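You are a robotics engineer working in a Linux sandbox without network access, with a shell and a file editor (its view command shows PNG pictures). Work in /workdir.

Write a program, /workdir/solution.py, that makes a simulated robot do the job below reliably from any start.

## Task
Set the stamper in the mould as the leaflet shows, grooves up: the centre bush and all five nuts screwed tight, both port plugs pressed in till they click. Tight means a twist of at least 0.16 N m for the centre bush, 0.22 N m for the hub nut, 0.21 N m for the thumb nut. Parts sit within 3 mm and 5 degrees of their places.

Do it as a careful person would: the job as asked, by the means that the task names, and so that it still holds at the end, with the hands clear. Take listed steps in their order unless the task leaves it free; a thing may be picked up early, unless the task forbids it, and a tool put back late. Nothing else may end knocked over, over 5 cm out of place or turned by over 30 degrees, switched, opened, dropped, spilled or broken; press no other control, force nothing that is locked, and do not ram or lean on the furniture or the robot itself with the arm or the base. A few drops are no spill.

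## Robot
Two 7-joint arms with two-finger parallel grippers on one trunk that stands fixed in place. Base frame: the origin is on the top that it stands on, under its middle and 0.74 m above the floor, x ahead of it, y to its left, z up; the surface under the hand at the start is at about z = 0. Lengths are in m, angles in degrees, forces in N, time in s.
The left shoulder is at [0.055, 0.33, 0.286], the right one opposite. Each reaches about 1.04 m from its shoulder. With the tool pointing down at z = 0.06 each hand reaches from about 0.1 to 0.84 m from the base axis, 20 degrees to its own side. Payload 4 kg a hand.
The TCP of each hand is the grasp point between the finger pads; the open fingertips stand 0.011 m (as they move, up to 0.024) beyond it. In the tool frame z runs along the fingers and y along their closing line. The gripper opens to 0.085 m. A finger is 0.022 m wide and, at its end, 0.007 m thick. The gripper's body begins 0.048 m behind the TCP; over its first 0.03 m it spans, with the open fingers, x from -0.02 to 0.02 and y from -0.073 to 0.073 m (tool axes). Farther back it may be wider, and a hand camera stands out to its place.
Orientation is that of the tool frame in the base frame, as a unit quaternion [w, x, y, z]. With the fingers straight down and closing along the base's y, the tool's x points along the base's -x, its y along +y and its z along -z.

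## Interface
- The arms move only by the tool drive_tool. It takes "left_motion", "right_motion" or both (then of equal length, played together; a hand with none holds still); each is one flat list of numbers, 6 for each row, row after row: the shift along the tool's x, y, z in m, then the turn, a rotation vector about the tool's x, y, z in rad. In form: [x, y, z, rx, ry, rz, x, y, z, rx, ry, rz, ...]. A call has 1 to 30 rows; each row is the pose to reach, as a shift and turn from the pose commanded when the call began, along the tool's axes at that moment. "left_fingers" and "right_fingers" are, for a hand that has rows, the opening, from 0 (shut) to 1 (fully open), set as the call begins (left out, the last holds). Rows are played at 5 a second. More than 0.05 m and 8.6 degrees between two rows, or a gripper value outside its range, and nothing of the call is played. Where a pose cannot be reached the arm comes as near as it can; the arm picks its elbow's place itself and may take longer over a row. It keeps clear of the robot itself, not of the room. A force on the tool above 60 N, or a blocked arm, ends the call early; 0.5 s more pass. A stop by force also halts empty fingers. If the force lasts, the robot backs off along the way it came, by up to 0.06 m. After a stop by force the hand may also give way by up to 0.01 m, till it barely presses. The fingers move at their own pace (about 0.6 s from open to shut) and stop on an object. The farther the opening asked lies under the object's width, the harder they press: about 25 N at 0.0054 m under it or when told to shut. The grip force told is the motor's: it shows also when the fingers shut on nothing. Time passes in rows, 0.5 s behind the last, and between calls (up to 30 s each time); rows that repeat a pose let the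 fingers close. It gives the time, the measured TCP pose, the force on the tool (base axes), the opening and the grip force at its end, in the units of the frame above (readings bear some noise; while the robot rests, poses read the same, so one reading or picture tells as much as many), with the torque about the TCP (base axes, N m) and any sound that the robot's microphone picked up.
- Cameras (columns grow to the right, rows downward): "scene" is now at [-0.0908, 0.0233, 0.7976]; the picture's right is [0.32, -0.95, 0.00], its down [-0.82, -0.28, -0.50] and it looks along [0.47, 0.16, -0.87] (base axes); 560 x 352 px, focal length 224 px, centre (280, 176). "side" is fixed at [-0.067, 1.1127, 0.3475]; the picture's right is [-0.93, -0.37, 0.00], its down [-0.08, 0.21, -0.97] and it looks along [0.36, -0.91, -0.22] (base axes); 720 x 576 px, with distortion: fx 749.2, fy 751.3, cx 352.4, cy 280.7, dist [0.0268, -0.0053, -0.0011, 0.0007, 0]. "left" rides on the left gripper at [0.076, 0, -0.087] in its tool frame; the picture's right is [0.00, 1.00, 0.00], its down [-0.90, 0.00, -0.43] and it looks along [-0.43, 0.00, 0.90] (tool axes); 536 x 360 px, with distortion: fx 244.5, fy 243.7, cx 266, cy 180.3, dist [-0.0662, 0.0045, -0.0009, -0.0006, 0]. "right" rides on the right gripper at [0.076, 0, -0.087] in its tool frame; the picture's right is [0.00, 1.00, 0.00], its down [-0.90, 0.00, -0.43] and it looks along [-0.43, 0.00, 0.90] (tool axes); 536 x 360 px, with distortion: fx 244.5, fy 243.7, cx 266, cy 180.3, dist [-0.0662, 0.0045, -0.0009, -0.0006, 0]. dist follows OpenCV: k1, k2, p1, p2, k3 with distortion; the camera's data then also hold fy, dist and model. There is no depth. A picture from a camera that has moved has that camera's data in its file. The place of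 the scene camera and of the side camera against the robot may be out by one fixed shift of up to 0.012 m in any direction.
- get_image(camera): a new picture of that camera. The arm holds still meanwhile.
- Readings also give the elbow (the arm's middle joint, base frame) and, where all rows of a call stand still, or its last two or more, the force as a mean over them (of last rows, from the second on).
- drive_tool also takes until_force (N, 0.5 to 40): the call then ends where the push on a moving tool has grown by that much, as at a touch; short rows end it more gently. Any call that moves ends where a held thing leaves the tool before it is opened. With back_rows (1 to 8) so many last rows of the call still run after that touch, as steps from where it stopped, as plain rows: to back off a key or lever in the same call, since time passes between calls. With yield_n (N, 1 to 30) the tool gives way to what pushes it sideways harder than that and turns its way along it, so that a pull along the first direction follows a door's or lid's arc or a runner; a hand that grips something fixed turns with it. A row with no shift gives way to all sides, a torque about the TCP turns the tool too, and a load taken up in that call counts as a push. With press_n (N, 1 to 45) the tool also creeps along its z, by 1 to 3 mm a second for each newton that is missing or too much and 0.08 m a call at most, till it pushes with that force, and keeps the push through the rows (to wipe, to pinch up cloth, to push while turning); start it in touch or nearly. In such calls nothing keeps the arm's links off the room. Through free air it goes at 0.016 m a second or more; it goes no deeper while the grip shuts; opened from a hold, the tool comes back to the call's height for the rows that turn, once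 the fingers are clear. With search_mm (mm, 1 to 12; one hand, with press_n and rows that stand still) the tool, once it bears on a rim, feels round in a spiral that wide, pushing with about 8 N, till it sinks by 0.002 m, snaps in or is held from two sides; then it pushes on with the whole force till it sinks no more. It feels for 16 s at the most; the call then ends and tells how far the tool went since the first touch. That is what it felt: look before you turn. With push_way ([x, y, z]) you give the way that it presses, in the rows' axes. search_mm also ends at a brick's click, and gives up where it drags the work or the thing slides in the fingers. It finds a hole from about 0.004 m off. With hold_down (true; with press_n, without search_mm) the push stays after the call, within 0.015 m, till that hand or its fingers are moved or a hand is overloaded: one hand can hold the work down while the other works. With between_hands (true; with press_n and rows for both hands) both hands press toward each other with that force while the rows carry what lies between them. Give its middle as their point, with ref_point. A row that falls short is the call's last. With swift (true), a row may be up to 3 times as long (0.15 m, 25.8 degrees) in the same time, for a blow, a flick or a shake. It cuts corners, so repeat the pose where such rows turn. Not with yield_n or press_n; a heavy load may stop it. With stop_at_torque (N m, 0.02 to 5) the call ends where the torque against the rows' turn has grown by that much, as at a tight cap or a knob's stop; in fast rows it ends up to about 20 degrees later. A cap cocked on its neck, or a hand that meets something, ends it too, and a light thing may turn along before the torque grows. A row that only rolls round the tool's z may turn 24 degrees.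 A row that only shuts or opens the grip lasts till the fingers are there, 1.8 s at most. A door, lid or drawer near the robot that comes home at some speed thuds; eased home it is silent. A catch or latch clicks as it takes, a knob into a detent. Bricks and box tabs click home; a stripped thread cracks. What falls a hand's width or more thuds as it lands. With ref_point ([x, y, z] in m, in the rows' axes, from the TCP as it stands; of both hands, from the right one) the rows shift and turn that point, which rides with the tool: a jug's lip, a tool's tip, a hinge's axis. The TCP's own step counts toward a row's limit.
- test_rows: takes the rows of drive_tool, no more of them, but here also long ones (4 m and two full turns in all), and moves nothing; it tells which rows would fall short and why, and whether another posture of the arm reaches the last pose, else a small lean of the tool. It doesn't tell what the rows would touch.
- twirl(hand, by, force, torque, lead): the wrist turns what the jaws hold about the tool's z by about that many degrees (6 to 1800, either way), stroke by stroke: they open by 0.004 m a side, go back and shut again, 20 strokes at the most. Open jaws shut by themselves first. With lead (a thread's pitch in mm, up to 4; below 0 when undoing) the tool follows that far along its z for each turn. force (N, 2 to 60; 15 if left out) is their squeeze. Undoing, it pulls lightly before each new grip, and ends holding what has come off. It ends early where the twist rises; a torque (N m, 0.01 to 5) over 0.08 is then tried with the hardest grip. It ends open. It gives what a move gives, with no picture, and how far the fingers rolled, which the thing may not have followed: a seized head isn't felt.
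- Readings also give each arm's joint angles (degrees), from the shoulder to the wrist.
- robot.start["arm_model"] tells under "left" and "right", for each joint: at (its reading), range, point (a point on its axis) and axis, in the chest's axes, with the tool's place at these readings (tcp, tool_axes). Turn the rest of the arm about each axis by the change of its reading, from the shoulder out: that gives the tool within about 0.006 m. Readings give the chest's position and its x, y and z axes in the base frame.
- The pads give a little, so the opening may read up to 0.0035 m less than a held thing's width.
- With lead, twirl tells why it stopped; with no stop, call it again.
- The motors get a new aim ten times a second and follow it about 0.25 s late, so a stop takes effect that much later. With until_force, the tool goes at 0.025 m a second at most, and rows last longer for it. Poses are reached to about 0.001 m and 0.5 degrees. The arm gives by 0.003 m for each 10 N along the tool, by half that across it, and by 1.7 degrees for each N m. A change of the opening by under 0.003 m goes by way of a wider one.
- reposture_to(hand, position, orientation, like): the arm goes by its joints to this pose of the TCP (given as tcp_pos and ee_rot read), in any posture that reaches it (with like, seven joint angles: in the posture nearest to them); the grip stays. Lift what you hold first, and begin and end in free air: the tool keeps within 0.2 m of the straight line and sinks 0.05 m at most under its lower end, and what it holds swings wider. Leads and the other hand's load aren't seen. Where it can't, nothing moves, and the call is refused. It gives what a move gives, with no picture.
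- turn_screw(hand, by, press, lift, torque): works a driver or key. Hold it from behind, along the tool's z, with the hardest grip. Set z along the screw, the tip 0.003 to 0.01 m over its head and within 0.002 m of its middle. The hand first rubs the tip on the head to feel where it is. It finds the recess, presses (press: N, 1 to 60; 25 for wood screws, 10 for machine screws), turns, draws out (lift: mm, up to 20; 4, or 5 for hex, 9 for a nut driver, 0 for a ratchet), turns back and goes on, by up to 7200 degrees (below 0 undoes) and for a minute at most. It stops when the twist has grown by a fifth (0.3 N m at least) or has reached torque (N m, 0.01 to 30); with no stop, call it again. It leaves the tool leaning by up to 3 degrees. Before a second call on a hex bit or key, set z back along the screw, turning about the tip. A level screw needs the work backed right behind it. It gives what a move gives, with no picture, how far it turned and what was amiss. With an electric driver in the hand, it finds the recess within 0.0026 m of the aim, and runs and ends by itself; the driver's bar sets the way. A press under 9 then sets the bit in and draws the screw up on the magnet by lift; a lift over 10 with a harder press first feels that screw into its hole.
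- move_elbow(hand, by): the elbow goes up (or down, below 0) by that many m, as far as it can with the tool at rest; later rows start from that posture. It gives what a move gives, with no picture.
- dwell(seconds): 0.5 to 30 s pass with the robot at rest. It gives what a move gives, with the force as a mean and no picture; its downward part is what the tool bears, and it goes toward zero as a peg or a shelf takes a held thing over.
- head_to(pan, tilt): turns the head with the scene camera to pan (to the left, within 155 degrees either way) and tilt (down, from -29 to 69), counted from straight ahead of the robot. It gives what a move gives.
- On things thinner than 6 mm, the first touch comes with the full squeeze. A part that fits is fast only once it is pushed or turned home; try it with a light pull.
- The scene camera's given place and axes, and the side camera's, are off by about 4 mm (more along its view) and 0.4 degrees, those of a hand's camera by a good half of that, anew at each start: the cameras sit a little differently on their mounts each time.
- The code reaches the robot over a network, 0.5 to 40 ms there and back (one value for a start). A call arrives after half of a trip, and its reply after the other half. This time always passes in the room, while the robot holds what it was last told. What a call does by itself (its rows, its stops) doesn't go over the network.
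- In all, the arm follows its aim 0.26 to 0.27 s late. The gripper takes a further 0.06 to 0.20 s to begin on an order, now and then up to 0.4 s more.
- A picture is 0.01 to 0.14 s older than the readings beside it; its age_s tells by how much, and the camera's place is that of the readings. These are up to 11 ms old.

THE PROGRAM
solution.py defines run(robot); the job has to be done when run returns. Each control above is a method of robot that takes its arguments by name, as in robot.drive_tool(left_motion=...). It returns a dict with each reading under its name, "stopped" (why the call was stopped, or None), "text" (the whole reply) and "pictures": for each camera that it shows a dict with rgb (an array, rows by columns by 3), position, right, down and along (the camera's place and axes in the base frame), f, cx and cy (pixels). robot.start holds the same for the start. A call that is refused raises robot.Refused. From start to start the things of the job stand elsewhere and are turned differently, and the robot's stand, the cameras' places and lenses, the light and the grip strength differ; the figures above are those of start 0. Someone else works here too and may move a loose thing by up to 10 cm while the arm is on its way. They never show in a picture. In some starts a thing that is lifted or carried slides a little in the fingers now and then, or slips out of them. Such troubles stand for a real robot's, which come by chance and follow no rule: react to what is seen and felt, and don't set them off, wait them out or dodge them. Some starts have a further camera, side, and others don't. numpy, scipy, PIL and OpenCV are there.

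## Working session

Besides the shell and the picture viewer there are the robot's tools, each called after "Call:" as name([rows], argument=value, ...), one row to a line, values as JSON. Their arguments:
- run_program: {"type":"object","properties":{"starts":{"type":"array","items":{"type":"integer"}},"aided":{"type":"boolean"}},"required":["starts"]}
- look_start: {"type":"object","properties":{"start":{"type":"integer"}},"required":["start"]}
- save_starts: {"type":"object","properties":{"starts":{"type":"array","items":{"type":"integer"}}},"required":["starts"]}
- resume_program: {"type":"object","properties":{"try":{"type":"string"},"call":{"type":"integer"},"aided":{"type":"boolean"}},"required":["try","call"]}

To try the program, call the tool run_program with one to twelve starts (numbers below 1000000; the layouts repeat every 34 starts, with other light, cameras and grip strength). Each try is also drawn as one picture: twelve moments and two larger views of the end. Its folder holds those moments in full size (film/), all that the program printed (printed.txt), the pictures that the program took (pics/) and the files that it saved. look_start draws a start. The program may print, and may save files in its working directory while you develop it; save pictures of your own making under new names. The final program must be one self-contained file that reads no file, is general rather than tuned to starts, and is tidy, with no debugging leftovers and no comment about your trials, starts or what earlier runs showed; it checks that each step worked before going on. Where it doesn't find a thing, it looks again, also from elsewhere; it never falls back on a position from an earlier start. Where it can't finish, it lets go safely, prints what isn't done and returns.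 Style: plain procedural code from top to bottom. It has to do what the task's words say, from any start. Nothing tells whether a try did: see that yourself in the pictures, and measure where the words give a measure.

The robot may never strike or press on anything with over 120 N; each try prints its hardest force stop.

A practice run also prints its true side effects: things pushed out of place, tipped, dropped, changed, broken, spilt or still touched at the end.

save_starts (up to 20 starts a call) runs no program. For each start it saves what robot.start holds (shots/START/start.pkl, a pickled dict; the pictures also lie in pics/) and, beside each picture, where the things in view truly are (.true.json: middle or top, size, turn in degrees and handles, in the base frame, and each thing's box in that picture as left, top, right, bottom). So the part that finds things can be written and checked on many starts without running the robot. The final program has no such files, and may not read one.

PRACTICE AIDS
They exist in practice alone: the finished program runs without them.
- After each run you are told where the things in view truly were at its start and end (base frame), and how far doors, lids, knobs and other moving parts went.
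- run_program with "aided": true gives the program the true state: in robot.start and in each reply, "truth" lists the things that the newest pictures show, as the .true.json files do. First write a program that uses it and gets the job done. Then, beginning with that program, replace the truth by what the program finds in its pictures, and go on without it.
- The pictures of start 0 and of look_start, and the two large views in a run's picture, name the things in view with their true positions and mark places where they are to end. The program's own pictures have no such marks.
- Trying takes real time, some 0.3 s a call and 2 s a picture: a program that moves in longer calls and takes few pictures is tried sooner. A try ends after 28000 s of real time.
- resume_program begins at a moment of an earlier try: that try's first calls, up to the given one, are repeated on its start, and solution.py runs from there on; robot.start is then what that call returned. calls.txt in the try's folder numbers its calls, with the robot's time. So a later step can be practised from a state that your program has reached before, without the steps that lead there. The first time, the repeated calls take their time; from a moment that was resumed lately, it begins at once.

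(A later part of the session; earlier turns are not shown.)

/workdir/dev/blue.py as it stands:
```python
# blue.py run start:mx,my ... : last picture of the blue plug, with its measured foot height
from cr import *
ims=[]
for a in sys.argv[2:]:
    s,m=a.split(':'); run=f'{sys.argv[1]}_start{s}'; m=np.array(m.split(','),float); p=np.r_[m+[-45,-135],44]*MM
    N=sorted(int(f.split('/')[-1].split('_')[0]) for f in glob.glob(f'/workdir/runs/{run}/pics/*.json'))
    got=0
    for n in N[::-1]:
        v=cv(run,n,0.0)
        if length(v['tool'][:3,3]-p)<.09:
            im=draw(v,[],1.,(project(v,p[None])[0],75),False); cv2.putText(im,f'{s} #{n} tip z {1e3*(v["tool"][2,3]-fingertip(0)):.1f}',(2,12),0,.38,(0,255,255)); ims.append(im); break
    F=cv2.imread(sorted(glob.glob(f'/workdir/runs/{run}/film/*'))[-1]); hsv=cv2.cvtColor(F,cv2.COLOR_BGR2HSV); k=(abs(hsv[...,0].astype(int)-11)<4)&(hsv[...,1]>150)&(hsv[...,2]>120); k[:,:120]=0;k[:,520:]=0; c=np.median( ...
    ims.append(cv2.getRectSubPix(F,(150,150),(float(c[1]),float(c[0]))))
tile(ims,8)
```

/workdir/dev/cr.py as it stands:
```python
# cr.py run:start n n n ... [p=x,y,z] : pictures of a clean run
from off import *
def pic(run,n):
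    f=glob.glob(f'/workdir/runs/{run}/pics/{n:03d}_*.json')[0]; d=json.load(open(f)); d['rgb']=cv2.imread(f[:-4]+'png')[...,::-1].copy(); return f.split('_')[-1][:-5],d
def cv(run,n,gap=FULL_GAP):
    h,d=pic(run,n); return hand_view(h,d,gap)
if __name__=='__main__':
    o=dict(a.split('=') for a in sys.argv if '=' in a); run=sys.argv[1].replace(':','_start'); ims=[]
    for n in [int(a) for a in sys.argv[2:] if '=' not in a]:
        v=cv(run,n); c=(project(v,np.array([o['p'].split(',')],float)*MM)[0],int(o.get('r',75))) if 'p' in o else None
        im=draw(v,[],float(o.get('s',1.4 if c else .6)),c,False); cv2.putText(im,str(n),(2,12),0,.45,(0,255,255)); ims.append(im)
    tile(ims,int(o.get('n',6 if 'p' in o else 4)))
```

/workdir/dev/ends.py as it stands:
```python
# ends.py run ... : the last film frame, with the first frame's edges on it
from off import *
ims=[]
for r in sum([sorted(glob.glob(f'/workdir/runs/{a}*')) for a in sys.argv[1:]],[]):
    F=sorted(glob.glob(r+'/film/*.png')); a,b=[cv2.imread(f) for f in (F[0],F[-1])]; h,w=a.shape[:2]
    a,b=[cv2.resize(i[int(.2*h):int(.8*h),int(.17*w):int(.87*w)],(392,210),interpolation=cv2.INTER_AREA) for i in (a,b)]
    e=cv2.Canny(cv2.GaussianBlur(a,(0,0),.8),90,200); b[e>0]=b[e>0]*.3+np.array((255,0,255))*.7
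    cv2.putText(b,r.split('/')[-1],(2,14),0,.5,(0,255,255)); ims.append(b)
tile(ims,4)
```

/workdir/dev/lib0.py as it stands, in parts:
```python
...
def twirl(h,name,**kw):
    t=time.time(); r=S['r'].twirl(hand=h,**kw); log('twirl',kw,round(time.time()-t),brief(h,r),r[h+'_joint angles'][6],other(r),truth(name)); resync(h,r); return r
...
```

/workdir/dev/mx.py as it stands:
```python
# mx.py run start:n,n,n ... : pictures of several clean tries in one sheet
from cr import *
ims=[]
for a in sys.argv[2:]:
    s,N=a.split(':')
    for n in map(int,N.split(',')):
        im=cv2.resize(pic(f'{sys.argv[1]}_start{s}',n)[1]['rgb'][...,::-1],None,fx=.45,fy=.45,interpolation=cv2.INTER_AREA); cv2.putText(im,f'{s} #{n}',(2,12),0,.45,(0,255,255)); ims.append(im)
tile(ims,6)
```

Call:
run_program(starts=[174,175,176,177,178,179,180,181,182,183])

```text
start 174: the program ran to its end; ended at 2162 s after 742 calls; force stops 0; side effects: none; picture: runs/040_start174/film.png
truly, at the start (base frame, m): guide pillar middle [0.185, 0.176, 0.053], turned 104.0 degrees; guide pillar middle [0.199, 0.118, 0.053], turned 104.0 degrees; nickel stamper middle [0.421, 0.042, 0.051], turned 76.0 degrees; centre pin middle [0.214, 0.06, 0.042], turned 104.0 degrees; clamp ring middle [0.441, -0.616, 0.031], turned -90.0 degrees; spacer sleeve middle [0.148, 0.115, 0.042], turned 104.0 degrees; spacer sleeve middle [0.161, 0.067, 0.042], turned 104.0 degrees; spacer sleeve middle [0.173, 0.018, 0.042], turned 104.0 degrees; spacer sleeve middle [0.185, -0.03, 0.042], turned 104.0 degrees; centre bush middle [0.233, 0.01, 0.053], turned 85.0 degrees; hub nut middle [0.272, -0.605, 0.033], turned 120.0 degrees; thumb nut middle [0.207, -0.496, 0.034], turned 95.0 degrees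; thumb nut middle [0.212, -0.546, 0.034], turned 95.0 degrees; thumb nut middle [0.216, -0.596, 0.034], turned 95.0 degrees; thumb nut middle [0.22, -0.646, 0.034], turned 95.0 degrees; red port plug middle [0.195, -0.307, 0.017], turned 13.0 degrees
truly, at the end (base frame, m): guide pillar middle [0.444, -0.134, 0.055], turned 54.0 degrees; guide pillar middle [0.444, -0.404, 0.055], turned -161.0 degrees; nickel stamper middle [0.359, -0.269, 0.065], turned 35.0 degrees; centre pin middle [0.359, -0.27, 0.066], turned 37.0 degrees; clamp ring middle [0.358, -0.27, 0.065], turned -90.0 degrees; spacer sleeve middle [0.277, -0.189, 0.044], turned 37.0 degrees; spacer sleeve middle [0.441, -0.352, 0.044], turned 25.0 degrees; spacer sleeve middle [0.277, -0.352, 0.044], turned 100.0 degrees; spacer sleeve middle [0.442, -0.188, 0.044], turned 114.0 degrees; centre bush middle [0.359, -0.27, 0.055], turned 31.0 degrees; hub nut middle [0.359, -0.27, 0.078], turned 147.0 degrees; thumb nut middle [0.441, -0.188, 0.079], turned 130.0 degrees; thumb nut middle [0.277, -0.352, 0.079], turned 135.0 degrees; thumb nut middle [0.441, -0.352, 0.079], turned 104.0 degrees; thumb nut middle [0.277, -0.188, 0.079], turned 157.0 degrees; red port plug middle [0.314, -0.135, 0.031], turned -76.0 degrees
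The stamper is set.

start 175: the program ran to its end; ended at 1775 s after 599 calls; force stops 0; side effects: none; picture: runs/040_start175/film.png
truly, at the start (base frame, m): guide pillar middle [0.28, 0.499, 0.053], turned 82.0 degrees; guide pillar middle [0.272, 0.44, 0.053], turned 82.0 degrees; nickel stamper middle [0.471, 0.432, 0.051], turned 93.0 degrees; centre pin middle [0.264, 0.381, 0.042], turned 82.0 degrees; clamp ring middle [0.448, -0.21, 0.031], turned -87.0 degrees; spacer sleeve middle [0.224, 0.457, 0.042], turned 82.0 degrees; spacer sleeve middle [0.217, 0.407, 0.042], turned 82.0 degrees; spacer sleeve middle [0.21, 0.358, 0.042], turned 82.0 degrees; spacer sleeve middle [0.203, 0.308, 0.042], turned 82.0 degrees; centre bush middle [0.256, 0.311, 0.053], turned 82.0 degrees; hub nut middle [0.241, -0.361, 0.033], turned 58.0 degrees; thumb nut middle [0.232, -0.151, 0.034], turned 93.0 degrees; thumb nut middle [0.235, -0.201, 0.034], turned 93.0 degrees; thumb nut middle [0.237, -0.251, 0.034], turned 93.0 degrees; thumb nut middle [0.24, -0.301, 0.034], turned 93.0 degrees; red port plug middle [0.189, -0.154, 0.017], turned -129.0 degrees
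truly, at the end (base frame, m): guide pillar middle [0.445, 0.215, 0.055], turned 12.0 degrees; guide pillar middle [0.444, -0.055, 0.055], turned 3.0 degrees; nickel stamper middle [0.359, 0.079, 0.065], turned 43.0 degrees; centre pin middle [0.359, 0.08, 0.066], turned 36.0 degrees; clamp ring middle [0.359, 0.079, 0.065], turned -90.0 degrees; spacer sleeve middle [0.277, 0.162, 0.044], turned 19.0 degrees; spacer sleeve middle [0.442, -0.002, 0.044], turned -28.0 degrees; spacer sleeve middle [0.277, -0.003, 0.044], turned 63.0 degrees; spacer sleeve middle [0.441, 0.162, 0.044], turned 122.0 degrees; centre bush middle [0.359, 0.08, 0.055], turned 54.0 degrees; hub nut middle [0.359, 0.08, 0.078], turned 62.0 degrees; thumb nut middle [0.441, 0.162, 0.079], turned 125.0 degrees; thumb nut middle [0.277, -0.002, 0.079], turned 81.0 degrees; thumb nut middle [0.441, -0.002, 0.079], turned 95.0 degrees; thumb nut middle [0.277, 0.162, 0.079], turned 117.0 degrees; red port plug middle [0.314, 0.215, 0.031], turned -59.0 degrees
The stamper is set.

start 176: the program ran to its end; ended at 1889 s after 673 calls; force stops 0; side effects: none; picture: runs/040_start176/film.png
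truly, at the start (base frame, m): guide pillar middle [0.245, 0.617, 0.053], turned 76.0 degrees; guide pillar middle [0.231, 0.558, 0.053], turned 76.0 degrees; nickel stamper middle [0.446, 0.587, 0.051], turned 100.0 degrees; centre pin middle [0.217, 0.5, 0.042], turned 76.0 degrees; clamp ring middle [0.406, -0.068, 0.031], turned -94.0 degrees; spacer sleeve middle [0.185, 0.58, 0.042], turned 76.0 degrees; spacer sleeve middle [0.173, 0.531, 0.042], turned 76.0 degrees; spacer sleeve middle [0.162, 0.483, 0.042], turned 76.0 degrees; spacer sleeve middle [0.15, 0.434, 0.042], turned 76.0 degrees; centre bush middle [0.203, 0.432, 0.053], turned 76.0 degrees; hub nut middle [0.179, -0.021, 0.033], turned 99.0 degrees; thumb nut middle [0.12, 0.021, 0.034], turned 99.0 degrees; thumb nut middle [0.127, -0.029, 0.034], turned 99.0 degrees; thumb nut middle [0.135, -0.078, 0.034], turned 99.0 degrees; thumb nut middle [0.142, -0.128, 0.034], turned 99.0 degrees; red port plug middle [0.141, -0.254, 0.017], turned 139.0 degrees
truly, at the end (base frame, m): guide pillar middle [0.444, 0.366, 0.055], turned 47.0 degrees; guide pillar middle [0.444, 0.095, 0.055], turned 0.0 degrees; nickel stamper middle [0.359, 0.23, 0.065], turned 54.0 degrees; centre pin middle [0.359, 0.23, 0.066], turned -138.0 degrees; clamp ring middle [0.358, 0.23, 0.065], turned -90.0 degrees; spacer sleeve middle [0.277, 0.311, 0.044], turned 56.0 degrees; spacer sleeve middle [0.441, 0.147, 0.044], turned -5.0 degrees; spacer sleeve middle [0.277, 0.148, 0.044], turned 60.0 degrees; spacer sleeve middle [0.441, 0.313, 0.044], turned 97.0 degrees; centre bush middle [0.359, 0.23, 0.055], turned 25.0 degrees; hub nut middle [0.359, 0.23, 0.078], turned 63.0 degrees; thumb nut middle [0.441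, 0.312, 0.079], turned 151.0 degrees; thumb nut middle [0.277, 0.148, 0.079], turned 125.0 degrees; thumb nut middle [0.441, 0.148, 0.079], turned 122.0 degrees; thumb nut middle [0.277, 0.312, 0.079], turned 146.0 degrees; red port plug middle [0.314, 0.365, 0.031], turned -109.0 degrees
The stamper is set.

start 177: the program ran to its end; ended at 1693 s after 551 calls; force stops 0; side effects: none; picture: runs/040_start177/film.png
truly, at the start (base frame, m): guide pillar middle [0.277, 0.639, 0.053], turned 86.0 degrees; guide pillar middle [0.272, 0.579, 0.053], turned 86.0 degrees; nickel stamper middle [0.429, 0.514, 0.051], turned 91.0 degrees; centre pin middle [0.267, 0.519, 0.042], turned 86.0 degrees; clamp ring middle [0.37, -0.042, 0.031], turned -95.0 degrees; spacer sleeve middle [0.223, 0.593, 0.042], turned 86.0 degrees; spacer sleeve middle [0.219, 0.543, 0.042], turned 86.0 degrees; spacer sleeve middle [0.215, 0.493, 0.042], turned 86.0 degrees; spacer sleeve middle [0.211, 0.443, 0.042], turned 86.0 degrees; centre bush middle [0.264, 0.449, 0.053], turned 86.0 degrees; hub nut middle [0.184, -0.009, 0.033], turned 93.0 degrees; thumb nut middle [0.13, 0.038, 0.034], turned 93.0 degrees; thumb nut middle [0.132, -0.012, 0.034], turned 93.0 degrees; thumb nut middle [0.135, -0.062, 0.034], turned 93.0 degrees; thumb nut middle [0.138, -0.112, 0.034], turned 93.0 degrees; red port plug middle [0.18, 0.108, 0.017], turned -151.0 degrees
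truly, at the end (base frame, m): guide pillar middle [0.444, 0.366, 0.055], turned 55.0 degrees; guide pillar middle [0.444, 0.096, 0.055], turned 3.0 degrees; nickel stamper middle [0.359, 0.23, 0.065], turned 51.0 degrees; centre pin middle [0.359, 0.23, 0.066], turned 15.0 degrees; clamp ring middle [0.359, 0.23, 0.065], turned -90.0 degrees; spacer sleeve middle [0.277, 0.313, 0.044], turned 53.0 degrees; spacer sleeve middle [0.44, 0.148, 0.044], turned 5.0 degrees; spacer sleeve middle [0.278, 0.148, 0.044], turned 36.0 degrees; spacer sleeve middle [0.441, 0.312, 0.044], turned 110.0 degrees; centre bush middle [0.359, 0.23, 0.055], turned 47.0 degrees; hub nut middle [0.359, 0.23, 0.078], turned 114.0 degrees; thumb nut middle [0.441, 0.312, 0.079], turned 133.0 degrees; thumb nut middle [0.277, 0.148, 0.079], turned 115.0 degrees; thumb nut middle [0.441, 0.148, 0.079], turned 115.0 degrees; thumb nut middle [0.277, 0.312, 0.079], turned 138.0 degrees; red port plug middle [0.314, 0.365, 0.031], turned -31.0 degrees
The stamper is set.

start 178: the program ran to its end; ended at 1759 s after 575 calls; force stops 0; side effects: none; picture: runs/040_start178/film.png
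truly, at the start (base frame, m): guide pillar middle [0.251, 0.406, 0.053], turned 89.0 degrees; guide pillar middle [0.249, 0.346, 0.053], turned 89.0 degrees; nickel stamper middle [0.404, 0.205, 0.051], turned 88.0 degrees; centre pin middle [0.248, 0.286, 0.042], turned 89.0 degrees; clamp ring middle [0.435, -0.418, 0.031], turned -83.0 degrees; spacer sleeve middle [0.2, 0.357, 0.042], turned 89.0 degrees; spacer sleeve middle [0.199, 0.307, 0.042], turned 89.0 degrees; spacer sleeve middle [0.197, 0.257, 0.042], turned 89.0 degrees; spacer sleeve middle [0.196, 0.207, 0.042], turned 89.0 degrees; centre bush middle [0.256, 0.237, 0.053], turned 164.0 degrees; hub nut middle [0.239, -0.357, 0.033], turned 91.0 degrees; thumb nut middle [0.186, -0.308, 0.034], turned 91.0 degrees; thumb nut middle [0.187, -0.358, 0.034], turned 91.0 degrees; thumb nut middle [0.187, -0.408, 0.034], turned 91.0 degrees; thumb nut middle [0.188, -0.458, 0.034], turned 91.0 degrees; red port plug middle [0.235, -0.567, 0.017], turned 173.0 degrees
truly, at the end (base frame, m): guide pillar middle [0.394, 0.065, 0.055], turned 28.0 degrees; guide pillar middle [0.394, -0.204, 0.055], turned 49.0 degrees; nickel stamper middle [0.309, -0.07, 0.065], turned 47.0 degrees; centre pin middle [0.309, -0.07, 0.066], turned 42.0 degrees; clamp ring middle [0.31, -0.07, 0.065], turned 0.0 degrees; spacer sleeve middle [0.228, 0.012, 0.044], turned 39.0 degrees; spacer sleeve middle [0.392, -0.152, 0.044], turned 39.0 degrees; spacer sleeve middle [0.227, -0.152, 0.044], turned -180.0 degrees; spacer sleeve middle [0.392, 0.012, 0.044], turned 39.0 degrees; centre bush middle [0.309, -0.07, 0.055], turned 138.0 degrees; hub nut middle [0.309, -0.07, 0.078], turned 76.0 degrees; thumb nut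 middle [0.391, 0.012, 0.079], turned 93.0 degrees; thumb nut middle [0.227, -0.152, 0.079], turned 72.0 degrees; thumb nut middle [0.391, -0.152, 0.079], turned 53.0 degrees; thumb nut middle [0.227, 0.012, 0.079], turned 155.0 degrees; red port plug middle [0.264, 0.065, 0.031], turned -37.0 degrees
The stamper is set.

start 179: the program ran to its end; ended at 1816 s after 596 calls; force stops 0; side effects: none; picture: runs/040_start179/film.png
truly, at the start (base frame, m): guide pillar middle [0.183, 0.636, 0.053], turned 97.0 degrees; guide pillar middle [0.191, 0.577, 0.053], turned 97.0 degrees; nickel stamper middle [0.375, 0.582, 0.051], turned 98.0 degrees; centre pin middle [0.198, 0.517, 0.042], turned 97.0 degrees; clamp ring middle [0.433, -0.091, 0.031], turned -97.0 degrees; spacer sleeve middle [0.14, 0.58, 0.042], turned 97.0 degrees; spacer sleeve middle [0.146, 0.531, 0.042], turned 97.0 degrees; spacer sleeve middle [0.152, 0.481, 0.042], turned 97.0 degrees; spacer sleeve middle [0.159, 0.431, 0.042], turned 97.0 degrees; centre bush middle [0.209, 0.448, 0.053], turned 97.0 degrees; hub nut middle [0.169, 0.043, 0.033], turned 108.0 degrees; thumb nut middle [0.104, 0.074, 0.034], turned 108.0 degrees; thumb nut middle [0.12, 0.026, 0.034], turned 108.0 degrees; thumb nut middle [0.135, -0.021, 0.034], turned 108.0 degrees; thumb nut middle [0.151, -0.069, 0.034], turned 108.0 degrees; red port plug middle [0.144, -0.18, 0.017], turned -92.0 degrees
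truly, at the end (base frame, m): guide pillar middle [0.444, 0.365, 0.055], turned 57.0 degrees; guide pillar middle [0.444, 0.096, 0.055], turned -4.0 degrees; nickel stamper middle [0.359, 0.231, 0.065], turned 29.0 degrees; centre pin middle [0.359, 0.23, 0.066], turned 23.0 degrees; clamp ring middle [0.36, 0.23, 0.065], turned -90.0 degrees; spacer sleeve middle [0.277, 0.312, 0.044], turned 57.0 degrees; spacer sleeve middle [0.441, 0.149, 0.044], turned 7.0 degrees; spacer sleeve middle [0.277, 0.149, 0.044], turned 97.0 degrees; spacer sleeve middle [0.441, 0.313, 0.044], turned -33.0 degrees; centre bush middle [0.359, 0.23, 0.055], turned 50.0 degrees; hub nut middle [0.359, 0.23, 0.078], turned 134.0 degrees; thumb nut middle [0.441, 0.312, 0.079], turned 165.0 degrees; thumb nut middle [0.277, 0.148, 0.079], turned 92.0 degrees; thumb nut middle [0.441, 0.148, 0.079], turned 123.0 degrees; thumb nut middle [0.277, 0.312, 0.079], turned 145.0 degrees; red port plug middle [0.314, 0.365, 0.031], turned 58.0 degrees
The stamper is set.

start 180: the program ran to its end; ended at 1765 s after 552 calls; force stops 0; side effects: none; picture: runs/040_start180/film.png
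truly, at the start (base frame, m): guide pillar middle [0.236, 0.196, 0.053], turned 65.0 degrees; guide pillar middle [0.21, 0.142, 0.053], turned 65.0 degrees; nickel stamper middle [0.484, 0.178, 0.051], turned 94.0 degrees; centre pin middle [0.185, 0.088, 0.042], turned 65.0 degrees; clamp ring middle [0.438, -0.478, 0.031], turned -88.0 degrees; spacer sleeve middle [0.169, 0.172, 0.042], turned 65.0 degrees; spacer sleeve middle [0.148, 0.127, 0.042], turned 65.0 degrees; spacer sleeve middle [0.126, 0.082, 0.042], turned 65.0 degrees; spacer sleeve middle [0.105, 0.037, 0.042], turned 65.0 degrees; centre bush middle [0.157, 0.024, 0.053], turned 65.0 degrees; hub nut middle [0.281, -0.44, 0.033], turned 90.0 degrees; thumb nut middle [0.229, -0.39, 0.034], turned 90.0 degrees; thumb nut middle [0.229, -0.44, 0.034], turned 90.0 degrees; thumb nut middle [0.229, -0.49, 0.034], turned 90.0 degrees; thumb nut middle [0.229, -0.54, 0.034], turned 90.0 degrees; red port plug middle [0.307, -0.643, 0.017], turned 117.0 degrees
truly, at the end (base frame, m): guide pillar middle [0.444, -0.035, 0.055], turned 39.0 degrees; guide pillar middle [0.444, -0.305, 0.055], turned 39.0 degrees; nickel stamper middle [0.359, -0.17, 0.065], turned 54.0 degrees; centre pin middle [0.359, -0.17, 0.066], turned 67.0 degrees; clamp ring middle [0.36, -0.169, 0.065], turned 0.0 degrees; spacer sleeve middle [0.277, -0.088, 0.044], turned 53.0 degrees; spacer sleeve middle [0.441, -0.253, 0.044], turned -25.0 degrees; spacer sleeve middle [0.278, -0.252, 0.044], turned 54.0 degrees; spacer sleeve middle [0.442, -0.088, 0.044], turned 54.0 degrees; centre bush middle [0.359, -0.17, 0.055], turned 77.0 degrees; hub nut middle [0.359, -0.17, 0.078], turned 68.0 degrees; thumb nut middle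 [0.441, -0.088, 0.079], turned 122.0 degrees; thumb nut middle [0.277, -0.252, 0.079], turned 77.0 degrees; thumb nut middle [0.441, -0.252, 0.079], turned 112.0 degrees; thumb nut middle [0.277, -0.088, 0.079], turned 136.0 degrees; red port plug middle [0.314, -0.035, 0.031], turned -84.0 degrees
The stamper is set.

start 181: the program ran to its end; ended at 1728 s after 564 calls; force stops 0; side effects: none; picture: runs/040_start181/film.png
truly, at the start (base frame, m): guide pillar middle [0.24, 0.207, 0.053], turned 65.0 degrees; guide pillar middle [0.214, 0.153, 0.053], turned 65.0 degrees; nickel stamper middle [0.455, 0.136, 0.051], turned 87.0 degrees; centre pin middle [0.188, 0.098, 0.042], turned 65.0 degrees; clamp ring middle [0.449, -0.48, 0.031], turned -90.0 degrees; spacer sleeve middle [0.173, 0.183, 0.042], turned 65.0 degrees; spacer sleeve middle [0.151, 0.138, 0.042], turned 65.0 degrees; spacer sleeve middle [0.13, 0.093, 0.042], turned 65.0 degrees; spacer sleeve middle [0.108, 0.048, 0.042], turned 65.0 degrees; centre bush middle [0.19, 0.235, 0.053], turned -72.0 degrees; hub nut middle [0.292, -0.464, 0.033], turned 93.0 degrees; thumb nut middle [0.237, -0.416, 0.034], turned 93.0 degrees; thumb nut middle [0.24, -0.466, 0.034], turned 93.0 degrees; thumb nut middle [0.242, -0.516, 0.034], turned 93.0 degrees; thumb nut middle [0.245, -0.566, 0.034], turned 93.0 degrees; red port plug middle [0.169, -0.339, 0.017], turned -154.0 degrees
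truly, at the end (base frame, m): guide pillar middle [0.444, -0.035, 0.055], turned 35.0 degrees; guide pillar middle [0.444, -0.305, 0.055], turned 34.0 degrees; nickel stamper middle [0.359, -0.17, 0.065], turned 68.0 degrees; centre pin middle [0.359, -0.17, 0.066], turned 20.0 degrees; clamp ring middle [0.36, -0.17, 0.065], turned -90.0 degrees; spacer sleeve middle [0.277, -0.088, 0.044], turned 41.0 degrees; spacer sleeve middle [0.441, -0.252, 0.044], turned -25.0 degrees; spacer sleeve middle [0.277, -0.252, 0.044], turned 13.0 degrees; spacer sleeve middle [0.441, -0.088, 0.044], turned 45.0 degrees; centre bush middle [0.359, -0.17, 0.055], turned -119.0 degrees; hub nut middle [0.359, -0.17, 0.078], turned 91.0 degrees; thumb nut middle [0.441, -0.088, 0.079], turned 92.0 degrees; thumb nut middle [0.277, -0.252, 0.079], turned 139.0 degrees; thumb nut middle [0.441, -0.252, 0.079], turned 107.0 degrees; thumb nut middle [0.277, -0.088, 0.079], turned 148.0 degrees; red port plug middle [0.314, -0.035, 0.031], turned 126.0 degrees
The stamper is set.

start 182: the program ran to its end; ended at 1857 s after 656 calls; force stops 0; side effects: none; picture: runs/040_start182/film.png
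truly, at the start (base frame, m): guide pillar middle [0.233, 0.511, 0.053], turned 87.0 degrees; guide pillar middle [0.23, 0.451, 0.053], turned 87.0 degrees; nickel stamper middle [0.423, 0.371, 0.051], turned 113.0 degrees; centre pin middle [0.226, 0.391, 0.042], turned 87.0 degrees; clamp ring middle [0.437, -0.275, 0.031], turned -90.0 degrees; spacer sleeve middle [0.18, 0.464, 0.042], turned 87.0 degrees; spacer sleeve middle [0.177, 0.414, 0.042], turned 87.0 degrees; spacer sleeve middle [0.175, 0.364, 0.042], turned 87.0 degrees; spacer sleeve middle [0.172, 0.314, 0.042], turned 87.0 degrees; centre bush middle [0.224, 0.321, 0.053], turned 87.0 degrees; hub nut middle [0.262, -0.178, 0.033], turned 90.0 degrees; thumb nut middle [0.21, -0.128, 0.034], turned 90.0 degrees; thumb nut middle [0.21, -0.178, 0.034], turned 90.0 degrees; thumb nut middle [0.21, -0.228, 0.034], turned 90.0 degrees; thumb nut middle [0.209, -0.278, 0.034], turned 90.0 degrees; red port plug middle [0.199, 0.013, 0.017], turned -162.0 degrees
truly, at the end (base frame, m): guide pillar middle [0.444, 0.214, 0.055], turned 8.0 degrees; guide pillar middle [0.444, -0.055, 0.055], turned 7.0 degrees; nickel stamper middle [0.359, 0.08, 0.065], turned 63.0 degrees; centre pin middle [0.359, 0.08, 0.066], turned 127.0 degrees; clamp ring middle [0.359, 0.08, 0.065], turned -90.0 degrees; spacer sleeve middle [0.276, 0.162, 0.044], turned 37.0 degrees; spacer sleeve middle [0.442, -0.002, 0.044], turned -126.0 degrees; spacer sleeve middle [0.277, -0.002, 0.044], turned 117.0 degrees; spacer sleeve middle [0.441, 0.162, 0.044], turned 127.0 degrees; centre bush middle [0.359, 0.08, 0.055], turned 70.0 degrees; hub nut middle [0.359, 0.08, 0.078], turned 88.0 degrees; thumb nut middle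 [0.441, 0.162, 0.079], turned 143.0 degrees; thumb nut middle [0.277, -0.002, 0.079], turned 69.0 degrees; thumb nut middle [0.441, -0.002, 0.079], turned 94.0 degrees; thumb nut middle [0.277, 0.162, 0.079], turned 103.0 degrees; red port plug middle [0.314, 0.215, 0.031], turned -100.0 degrees
The stamper is set.

start 183: the program ran to its end; ended at 1835 s after 627 calls; force stops 0; side effects: none; picture: runs/040_start183/film.png
truly, at the start (base frame, m): guide pillar middle [0.242, 0.266, 0.053], turned 80.0 degrees; guide pillar middle [0.231, 0.207, 0.053], turned 80.0 degrees; nickel stamper middle [0.481, 0.18, 0.051], turned 95.0 degrees; centre pin middle [0.221, 0.148, 0.042], turned 80.0 degrees; clamp ring middle [0.452, -0.475, 0.031], turned -91.0 degrees; spacer sleeve middle [0.184, 0.225, 0.042], turned 80.0 degrees; spacer sleeve middle [0.175, 0.176, 0.042], turned 80.0 degrees; spacer sleeve middle [0.167, 0.127, 0.042], turned 80.0 degrees; spacer sleeve middle [0.158, 0.078, 0.042], turned 80.0 degrees; centre bush middle [0.2, 0.277, 0.053], turned -12.0 degrees; hub nut middle [0.3, -0.496, 0.033], turned 90.0 degrees; thumb nut middle [0.248, -0.446, 0.034], turned 90.0 degrees; thumb nut middle [0.248, -0.496, 0.034], turned 90.0 degrees; thumb nut middle [0.248, -0.546, 0.034], turned 90.0 degrees; thumb nut middle [0.248, -0.596, 0.034], turned 90.0 degrees; red port plug middle [0.162, -0.584, 0.017], turned 129.0 degrees
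truly, at the end (base frame, m): guide pillar middle [0.444, -0.035, 0.055], turned 40.0 degrees; guide pillar middle [0.444, -0.305, 0.055], turned -15.0 degrees; nickel stamper middle [0.359, -0.169, 0.065], turned 54.0 degrees; centre pin middle [0.359, -0.17, 0.066], turned 39.0 degrees; clamp ring middle [0.36, -0.17, 0.065], turned -90.0 degrees; spacer sleeve middle [0.277, -0.088, 0.044], turned 40.0 degrees; spacer sleeve middle [0.441, -0.252, 0.044], turned -29.0 degrees; spacer sleeve middle [0.277, -0.252, 0.044], turned 30.0 degrees; spacer sleeve middle [0.442, -0.088, 0.044], turned 118.0 degrees; centre bush middle [0.359, -0.17, 0.055], turned -49.0 degrees; hub nut middle [0.359, -0.17, 0.078], turned 116.0 degrees; thumb nut middle [0.441, -0.088, 0.079], turned 123.0 degrees; thumb nut middle [0.277, -0.252, 0.079], turned 143.0 degrees; thumb nut middle [0.441, -0.252, 0.079], turned 123.0 degrees; thumb nut middle [0.277, -0.088, 0.079], turned 153.0 degrees; red port plug middle [0.314, -0.035, 0.031], turned -101.0 degrees
The stamper is set.
```

```bash
cd /workdir/dev; python3 ends.py 040; cp /tmp/m.png /tmp/ends040.png; L="174:359,-270 175:359,80 176:359,230 177:359,230 178:309,-70 179:359,230 180:359,-170 181:359,-170 182:359,80 183:359,-170"; python3 blue.py 040 $L 2>&1 | tail; cp /tmp/m.png /tmp/blue040.png; cd ..; for a in $L; do m=${a##*:}; dev/Q 040:${a%%:*} ${m%%,*} ${m##*,} | sed -E 's/ [0-9]+\(-[0-9]+,-?7[0-9][0-9]\)x1//g'; done
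```

```text
040:174 97(235,9)x6 121M(360,-271)x6 156(418,42)x2 163M(360,-270)x3 174(272,-606)x2 182M(360,-271)x5 213(214,59)x1 231M(360,-271)x1 235(182,-33)x2 242M(445,-185)x2 251(174,14)x2 258M(280,-352)x2 266(158,65)x2 275M(442,-353)x2 283(147,114)x2 291M(278,-189)x2 299(518,-539)x2 307M(435,-193)x3 317(209,-498)x2 324M(444,-189)x6 360(211,-550)x2 367M(281,-355)x23 480(218,-597)x2 487M(443,-352)x6 522(221,-645)x2 530M(279,-187)x8 571(183,175)x2 578M(443,-135)x3 590(197,118)x2 597(422,-89)x2 605(346,-79)x1 608M(395,-133)x1 611(308,61)x1 614(571,-72)x1 618M(282,-256)x1 621(616,-145)x1 624M(258,-207)x1 627(606,43)x1 630M(326,-266)x1 633(614,-292)x1 637(582,92)x1 640(587,-228)x1 643(289,56)x5 659(420,183)x6 684M(453,-419)x3 699(188,-306)x1 710(211,-255)x1 720(220,-309)x5 737M(314,-135)x4 755(171,-451)x1 761(152,-499)x4 774M(316,-411)x5
040:175 110(257,310)x2 118M(359,79)x5 151(473,434)x2 159M(359,79)x2 167(240,-361)x2 175M(359,80)x6 209(267,382)x1 226M(361,80)x1 237(202,309)x2 245M(441,161)x3 256(212,359)x2 264M(278,-1)x2 272(218,406)x2 280M(439,-1)x2 294(225,459)x2 302M(280,160)x3 313(523,-130)x2 320M(436,159)x2 329(233,-151)x2 336M(442,164)x6 372(235,-200)x2 379M(277,-2)x6 415(239,-252)x2 422M(440,-1)x6 458(241,-302)x2 466M(278,161)x8 507(282,500)x2 514M(445,214)x2 524(278,447)x2 531(450,265)x3 542M(490,206)x1 545(508,362)x1 549(435,291)x5 566M(446,-54)x2 576(185,-152)x6 596M(313,217)x3 613(177,-227)x5 629M(315,-55)x4
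040:176 96(205,433)x2 104M(363,229)x6 140(446,589)x2 148M(360,229)x2 156(179,-22)x2 164M(360,229)x5 195(220,501)x1 202M(340,370)x3 213M(384,325)x1 216M(265,274)x1 220M(349,205)x1 223(532,233)x1 226M(265,136)x1 229(529,239)x1 232(201,541)x1 235(599,383)x1 238(115,508)x2 244(337,641)x1 247(347,566)x8 282M(363,251)x3 297(154,434)x2 304M(446,316)x2 312(164,486)x2 320M(280,151)x2 328(173,534)x2 337M(442,145)x2 345(188,581)x2 352M(279,311)x2 361(488,0)x2 368M(437,307)x2 376(119,21)x3 387M(442,312)x6 422(128,-28)x2 429M(277,148)x6 465(136,-79)x2 472M(441,148)x6 507(144,-131)x2 515M(277,310)x2 532M(277,311)x4 560(246,616)x2 567M(444,365)x2 577(228,561)x2 585M(447,95)x4 601(151,-251)x6 631(331,-218)x8 664M(325,375)x4 683(306,-272)x7 705M(313,94)x3
040:177 105(266,449)x2 113M(358,229)x5 146(431,515)x2 154M(362,230)x2 162(184,-11)x2 170M(359,231)x5 201(267,520)x1 219M(360,229)x1 223(214,443)x2 230M(445,313)x2 239(216,494)x2 246M(279,150)x2 255(219,544)x2 263M(443,148)x2 272(222,594)x2 279M(279,311)x3 290(455,30)x2 297M(435,307)x2 305(130,37)x2 313M(442,311)x6 349(134,-12)x2 356M(279,150)x6 392(137,-63)x2 399M(443,148)x6 434(141,-116)x2 443M(278,312)x6 486(279,638)x2 493M(444,365)x2 503(270,584)x2 511M(445,96)x3 524(179,108)x5 542M(315,369)x5 563(182,-237)x5 579M(316,96)x4
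040:178 116(257,236)x2 124M(311,-73)x5 157(403,203)x2 164M(309,-70)x2 173(238,-357)x2 180M(310,-71)x5 212(250,285)x1 230M(310,-71)x1 234(198,204)x2 241M(389,7)x2 250(201,253)x2 258M(231,-150)x2 273(199,306)x2 281M(392,-154)x2 290(200,356)x2 297M(228,11)x2 306(521,-486)x2 314M(388,7)x2 329(185,-309)x2 336M(392,11)x6 372(186,-360)x2 379M(227,-152)x6 415(189,-408)x2 422M(391,-150)x6 457(190,-456)x2 465M(223,12)x6 500(251,406)x3 510M(394,64)x2 523(249,346)x2 532M(394,-206)x4 547(235,-567)x5 564M(262,64)x4 583(83,-445)x1 586(40,-463)x2 591(132,-439)x2 596(80,-432)x2 603M(267,-213)x5
040:179 98(211,448)x2 106M(362,230)x6 142(373,585)x2 150M(359,229)x2 158(168,43)x2 166M(358,231)x6 201(197,518)x1 219M(359,230)x1 223(162,433)x2 231M(438,307)x2 240(154,482)x2 247M(280,150)x2 256(146,532)x2 264M(442,147)x2 273(139,580)x2 280M(278,312)x2 288(346,-158)x2 297M(281,153)x2 305(103,74)x2 313M(441,313)x6 349(121,27)x2 356M(278,150)x6 392(135,-21)x2 399M(441,148)x6 434(152,-74)x2 441M(277,313)x2 458M(277,312)x4 487(185,636)x2 494M(445,365)x2 504(188,579)x2 512M(445,95)x3 525(142,-178)x5 543M(311,365)x4 561(358,35)x3 575(361,14)x2 585M(323,82)x2 592(355,-196)x9 625M(325,85)x4
040:180 99(158,23)x2 107M(360,-170)x5 140(484,176)x2 148M(360,-171)x2 156(280,-437)x2 164M(357,-168)x5 194(185,87)x1 211M(360,-170)x1 216(104,36)x2 223M(441,-87)x2 232(126,81)x2 239M(279,-250)x3 250(147,127)x2 258M(440,-251)x2 267(171,170)x2 274M(279,-92)x2 287(365,-557)x2 295M(438,-248)x2 310(227,-389)x3 321M(440,-88)x6 356(230,-438)x2 363M(275,-249)x6 401(230,-490)x2 408M(441,-252)x6 444(229,-539)x2 452M(279,-88)x7 489(237,197)x2 496M(445,-37)x3 508(206,138)x2 516M(450,-303)x3 529(301,-637)x5 547M(315,-36)x4 565(192,-401)x2 572(211,-355)x1 575(179,-393)x2 582M(318,-311)x4
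040:181 99(190,236)x2 109M(358,-170)x5 142(455,138)x2 150M(359,-171)x2 158(292,-462)x2 166M(359,-169)x5 198(186,99)x1 216M(360,-168)x1 220(108,49)x2 227M(441,-88)x2 236(130,97)x2 243M(278,-251)x2 252(151,139)x2 260M(441,-251)x2 269(173,184)x2 276M(277,-87)x2 285(527,-402)x2 292M(435,-92)x2 307(235,-414)x2 314M(441,-87)x7 357(241,-466)x2 364M(277,-250)x9 410(243,-517)x2 417M(442,-251)x6 453(246,-566)x2 461M(276,-87)x6 496(240,208)x2 503M(443,-35)x2 513(211,157)x2 521M(443,-303)x2 531(186,-330)x1 535(193,-382)x1 544(205,-328)x4 558M(312,-35)x3 574(196,-420)x1 582(199,-454)x4 596M(316,-309)x4
040:182 115(224,322)x3 127M(359,80)x5 163M(355,80)x1 169(423,369)x2 176M(358,80)x3 188(261,-177)x2 196M(359,79)x5 227(229,390)x1 234M(362,77)x5 259M(362,156)x1 262M(347,63)x1 265M(348,2)x1 268M(292,171)x2 274M(454,25)x1 277M(388,142)x8 315M(359,79)x1 325(172,315)x2 333M(442,165)x3 348(176,364)x2 356M(280,-0)x2 368(180,412)x2 376M(440,0)x3 393(184,464)x2 400M(280,159)x3 412(515,-198)x2 419M(436,157)x2 427(210,-130)x2 435M(440,162)x6 471(210,-179)x2 478M(276,-2)x7 516(208,-229)x2 523M(441,-2)x6 558(209,-280)x2 565M(275,163)x7 602(232,510)x2 610M(445,216)x2 620(233,453)x2 628M(447,-58)x2 638(199,13)x5 655M(315,219)x3 671(140,-107)x6 690M(314,-56)x4
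040:183 100(199,276)x3 113M(361,-175)x6 150(482,179)x9 182M(361,-173)x3 195M(360,-171)x1 201(300,-494)x2 208M(361,-172)x5 240(221,147)x1 257M(360,-170)x1 262(157,77)x8 294M(442,-89)x3 305(167,128)x2 312M(279,-252)x2 320(175,175)x2 329M(443,-253)x2 337(183,225)x2 345M(279,-89)x3 355(531,-401)x2 363M(436,-95)x2 371(249,-449)x2 378M(445,-89)x7 417(252,-500)x2 424M(278,-251)x9 469(250,-547)x2 476M(441,-252)x6 510(250,-597)x2 518M(278,-88)x7 555(240,265)x2 562M(447,-35)x3 574(229,209)x2 582M(445,-307)x3 595(169,-585)x6 615M(316,-35)x5 636(205,-397)x2 649(194,-384)x4 662M(313,-303)x3
```

View /tmp/ends040.png

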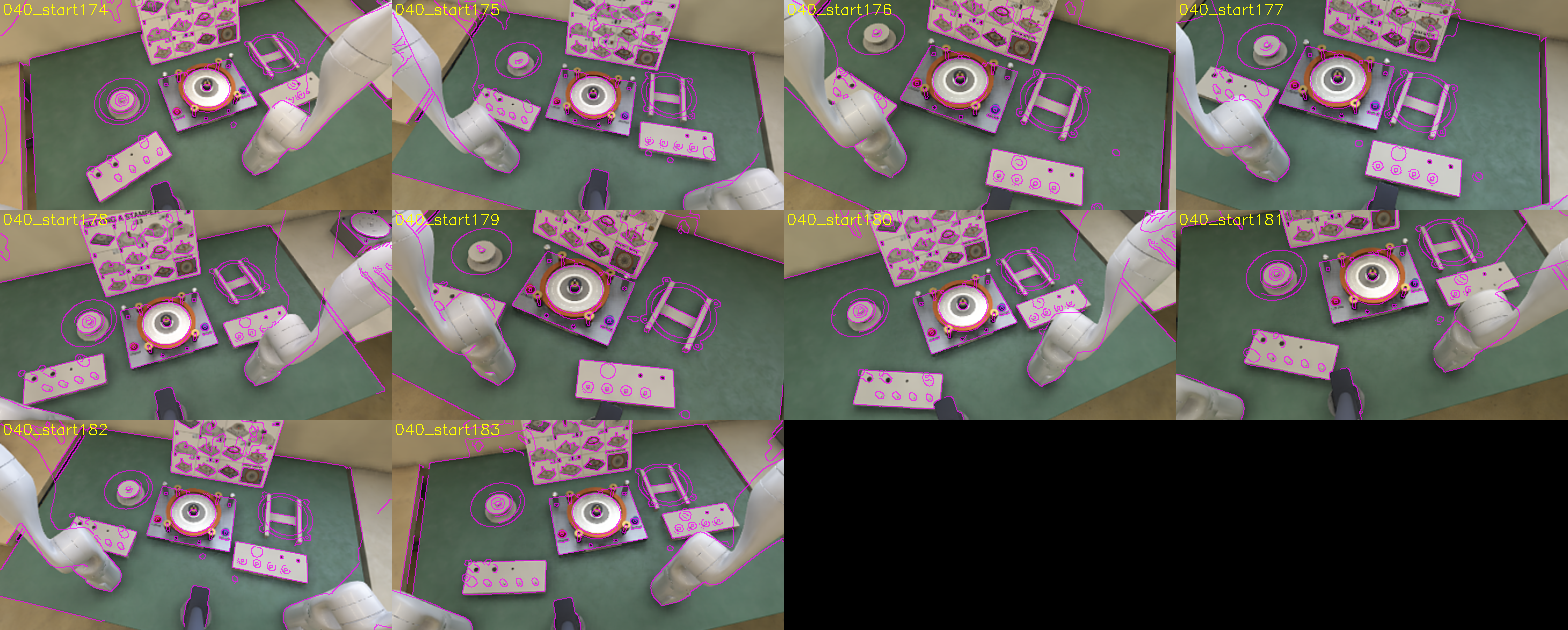

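View /tmp/blue040.png

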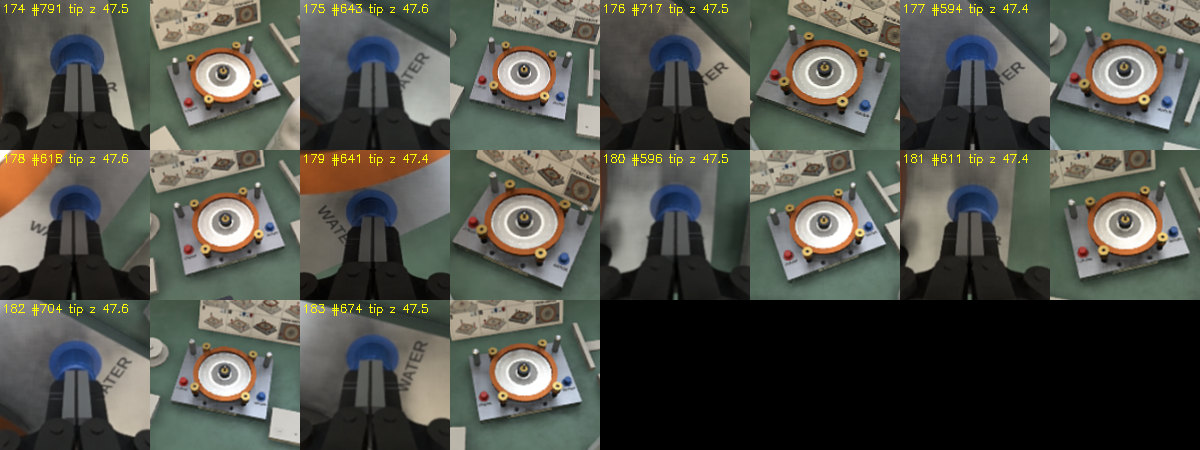

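```bash
cd /workdir; dev/P 040:174 95 122; dev/P 040:174 358 481; awk '$1>=345 && $1<=460 && $4!="get_image" && $4!="test_rows" {printf "%s:%d:%s ",$1,$2,substr($4,1,2)}' runs/040_start174/calls.txt; echo; dev/P 040:174 588 606; dev/P 040:175 522 543; dev/P 040:176 193 214;  dev/P 040:179 559 626; dev/P 040:182 225 260; dev/P 040:183 148 183; dev/P 040:183 260 295
```

```text
97r(235,9,130) 100r(234,9,127) 104r(234,10,128) 109r(233,10,127) 112r(214,32,130) 117r(214,32,114) 121r(360,-271,141)
360r(211,-550,90) 364r(213,-549,83) 367r(281,-355,128) 372r(280,-352,143) 378r(277,-353,101) 385r(277,-352,161) 388r(277,-354,161) 391r(280,-353,161) 397r(277,-351,102) 404r(277,-353,156) 407r(277,-351,161) 410r(277,-354,160) 413r(279,-352,160) 419r(277,-353,98) 424r(278,-353,100) 428r(276,-352,100) 435r(277,-352,161) 439r(278,-354,161) 442r(278,-352,161) 447r(277,-352,101) 455r(277,-352,161) 458r(277,-354,161) 461r(280,-354,161) 466r(276,-352,101) 476r(273,-352,111) 480r(218,-597,94)
345:915:dr 348:919:dr 351:925:dr 354:933:dr 355:936:dr 356:987:tw 358:988:dr 359:989:dr 360:990:dr 361:992:dr 362:993:dr 363:998:re 366:1003:dr 369:1007:dr 372:1013:dr 375:1021:dr 376:1024:dr 377:1086:tw 379:1088:dr 380:1089:dr 381:1153:tw 383:1154:dr 384:1155:dr 385:1204:tw 387:1205:dr 388:1206:dr 389:1207:dr 390:1209:dr 392:1211:dr 395:1216:dr 398:1222:dr 401:1230:dr 402:1232:dr 403:1273:tw 405:1274:dr 406:1275:dr 407:1276:dr 408:1278:dr 410:1281:dr 413:1285:dr 416:1292:dr 419:1299:dr 420:1302:dr 421:1314:tw 423:1315:dr 424:1316:dr 425:1317:dr 427:1318:dr 428:1319:dr 429:1321:dr 430:1323:dr 431:1326:dr 433:1327:dr 435:1330:dr 437:1332:dr 438:1334:dr 439:1335:dr 442:1341:dr 444:1342:dr 445:1344:dr 446:1346:dr 447:1347:dr 450:1349:dr 451:1351:dr 452:1415:tw 454:1416:dr 455:1417:dr 456:1477:tw 458:1477:dr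 459:1478:dr 460:1541:tw 
590r(197,118,147) 594r(198,119,108) 597r(422,-89,223) 602r(418,-86,174) 605r(346,-79,151)
524l(278,447,145) 528l(277,442,107) 531l(450,265,215) 536l(444,271,169) 539l(446,273,167) 542l(490,206,179)
195l(220,501,131) 202l(340,370,166) 207l(335,370,183) 210l(341,375,184) 213l(384,325,198)
561l(358,35,82) 564l(361,37,82) 567l(358,32,81) 570r(-10,-744,264) 575r(361,14,71) 579r(361,14,59) 585r(323,82,89) 588r(323,82,166) 592r(355,-196,51) 595r(356,-195,49) 602r(335,-212,82) 605r(337,-208,82) 607r(338,-209,82) 611r(340,-212,82) 614r(340,-212,97) 617r(358,-192,72) 621r(356,-192,58) 625r(325,85,89)
227l(229,390,131) 234l(362,77,191) 245l(354,84,144) 248l(357,73,144) 253l(363,81,143) 256l(359,82,207) 259l(362,156,186)
150l(482,179,108) 154l(481,180,101) 159l(481,181,138) 162l(521,171,200) 165l(454,153,201) 169l(472,218,201) 172l(471,218,201) 175l(482,179,107) 179l(483,180,101) 182l(361,-173,131)
262r(157,77,109) 270r(157,73,111) 273r(162,76,110) 276r(163,76,131) 280r(156,80,110) 284r(157,79,132) 287r(157,77,108) 291r(158,76,94) 294r(442,-89,142)
```

```bash
cd /workdir/dev; python3 cr.py 040:174 372 378 388 397 410 419 424 428 439 447 458 466 476 p=277,-352,85 r=45 s=1.7 n=7; cp /tmp/m.png /tmp/n174.png; python3 mx.py 040 174:97,597,602 175:531,536 176:202,247 179:585,592 182:234,245 183:154,270,273; cd ..; awk '$1>=340 && $1<=470 && $4!="get_image" && $4!="test_rows" && $4!="drive_tool" {printf "%s:%d:%s ",$1,$2,substr($4,1,2)}' runs/040_start174/calls.txt
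```

```text
356:987:tw 363:998:re 377:1086:tw 381:1153:tw 385:1204:tw 403:1273:tw 421:1314:tw 452:1415:tw 456:1477:tw 460:1541:tw 
```

View /tmp/n174.png

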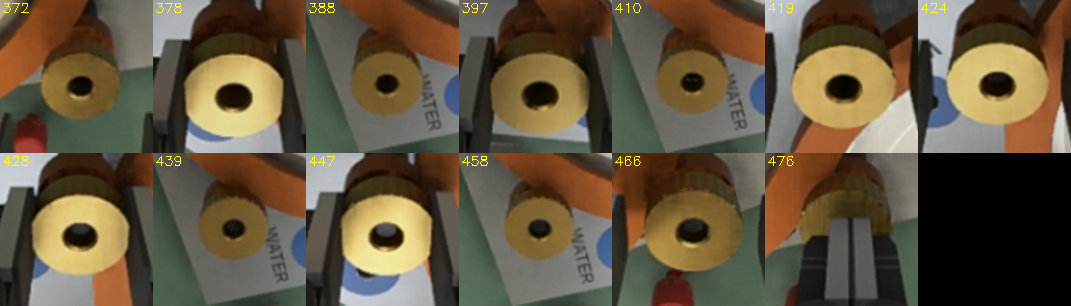

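View /tmp/m.png

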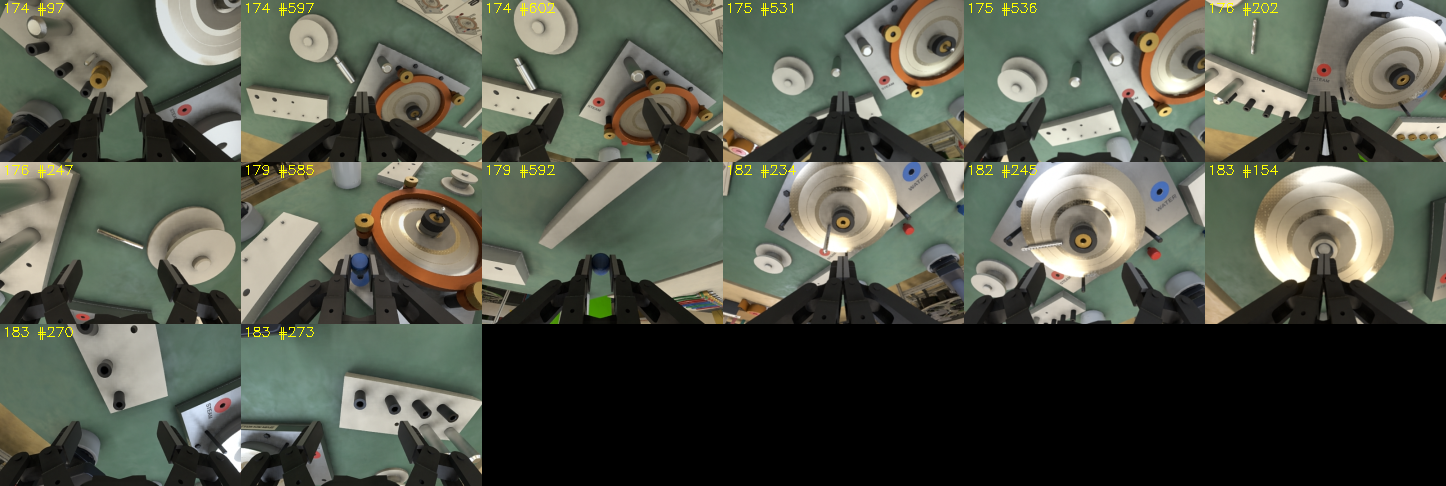

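```bash
cd /workdir; cmp solution.py keep/solution_040.py && cat > solution.py <<'E'
def run(robot):
    print(robot.start['right_joint angles'], robot.start['right_tcp_pos'])
    r = robot.twirl(hand='right', by=900, force=15, torque=0.336, lead=1.25)
    print('\n'.join(l[:400] for l in r['text'].split('\n') if not l.startswith(('left', 'chest', 'head'))))
E
```

```text
(no output)
```

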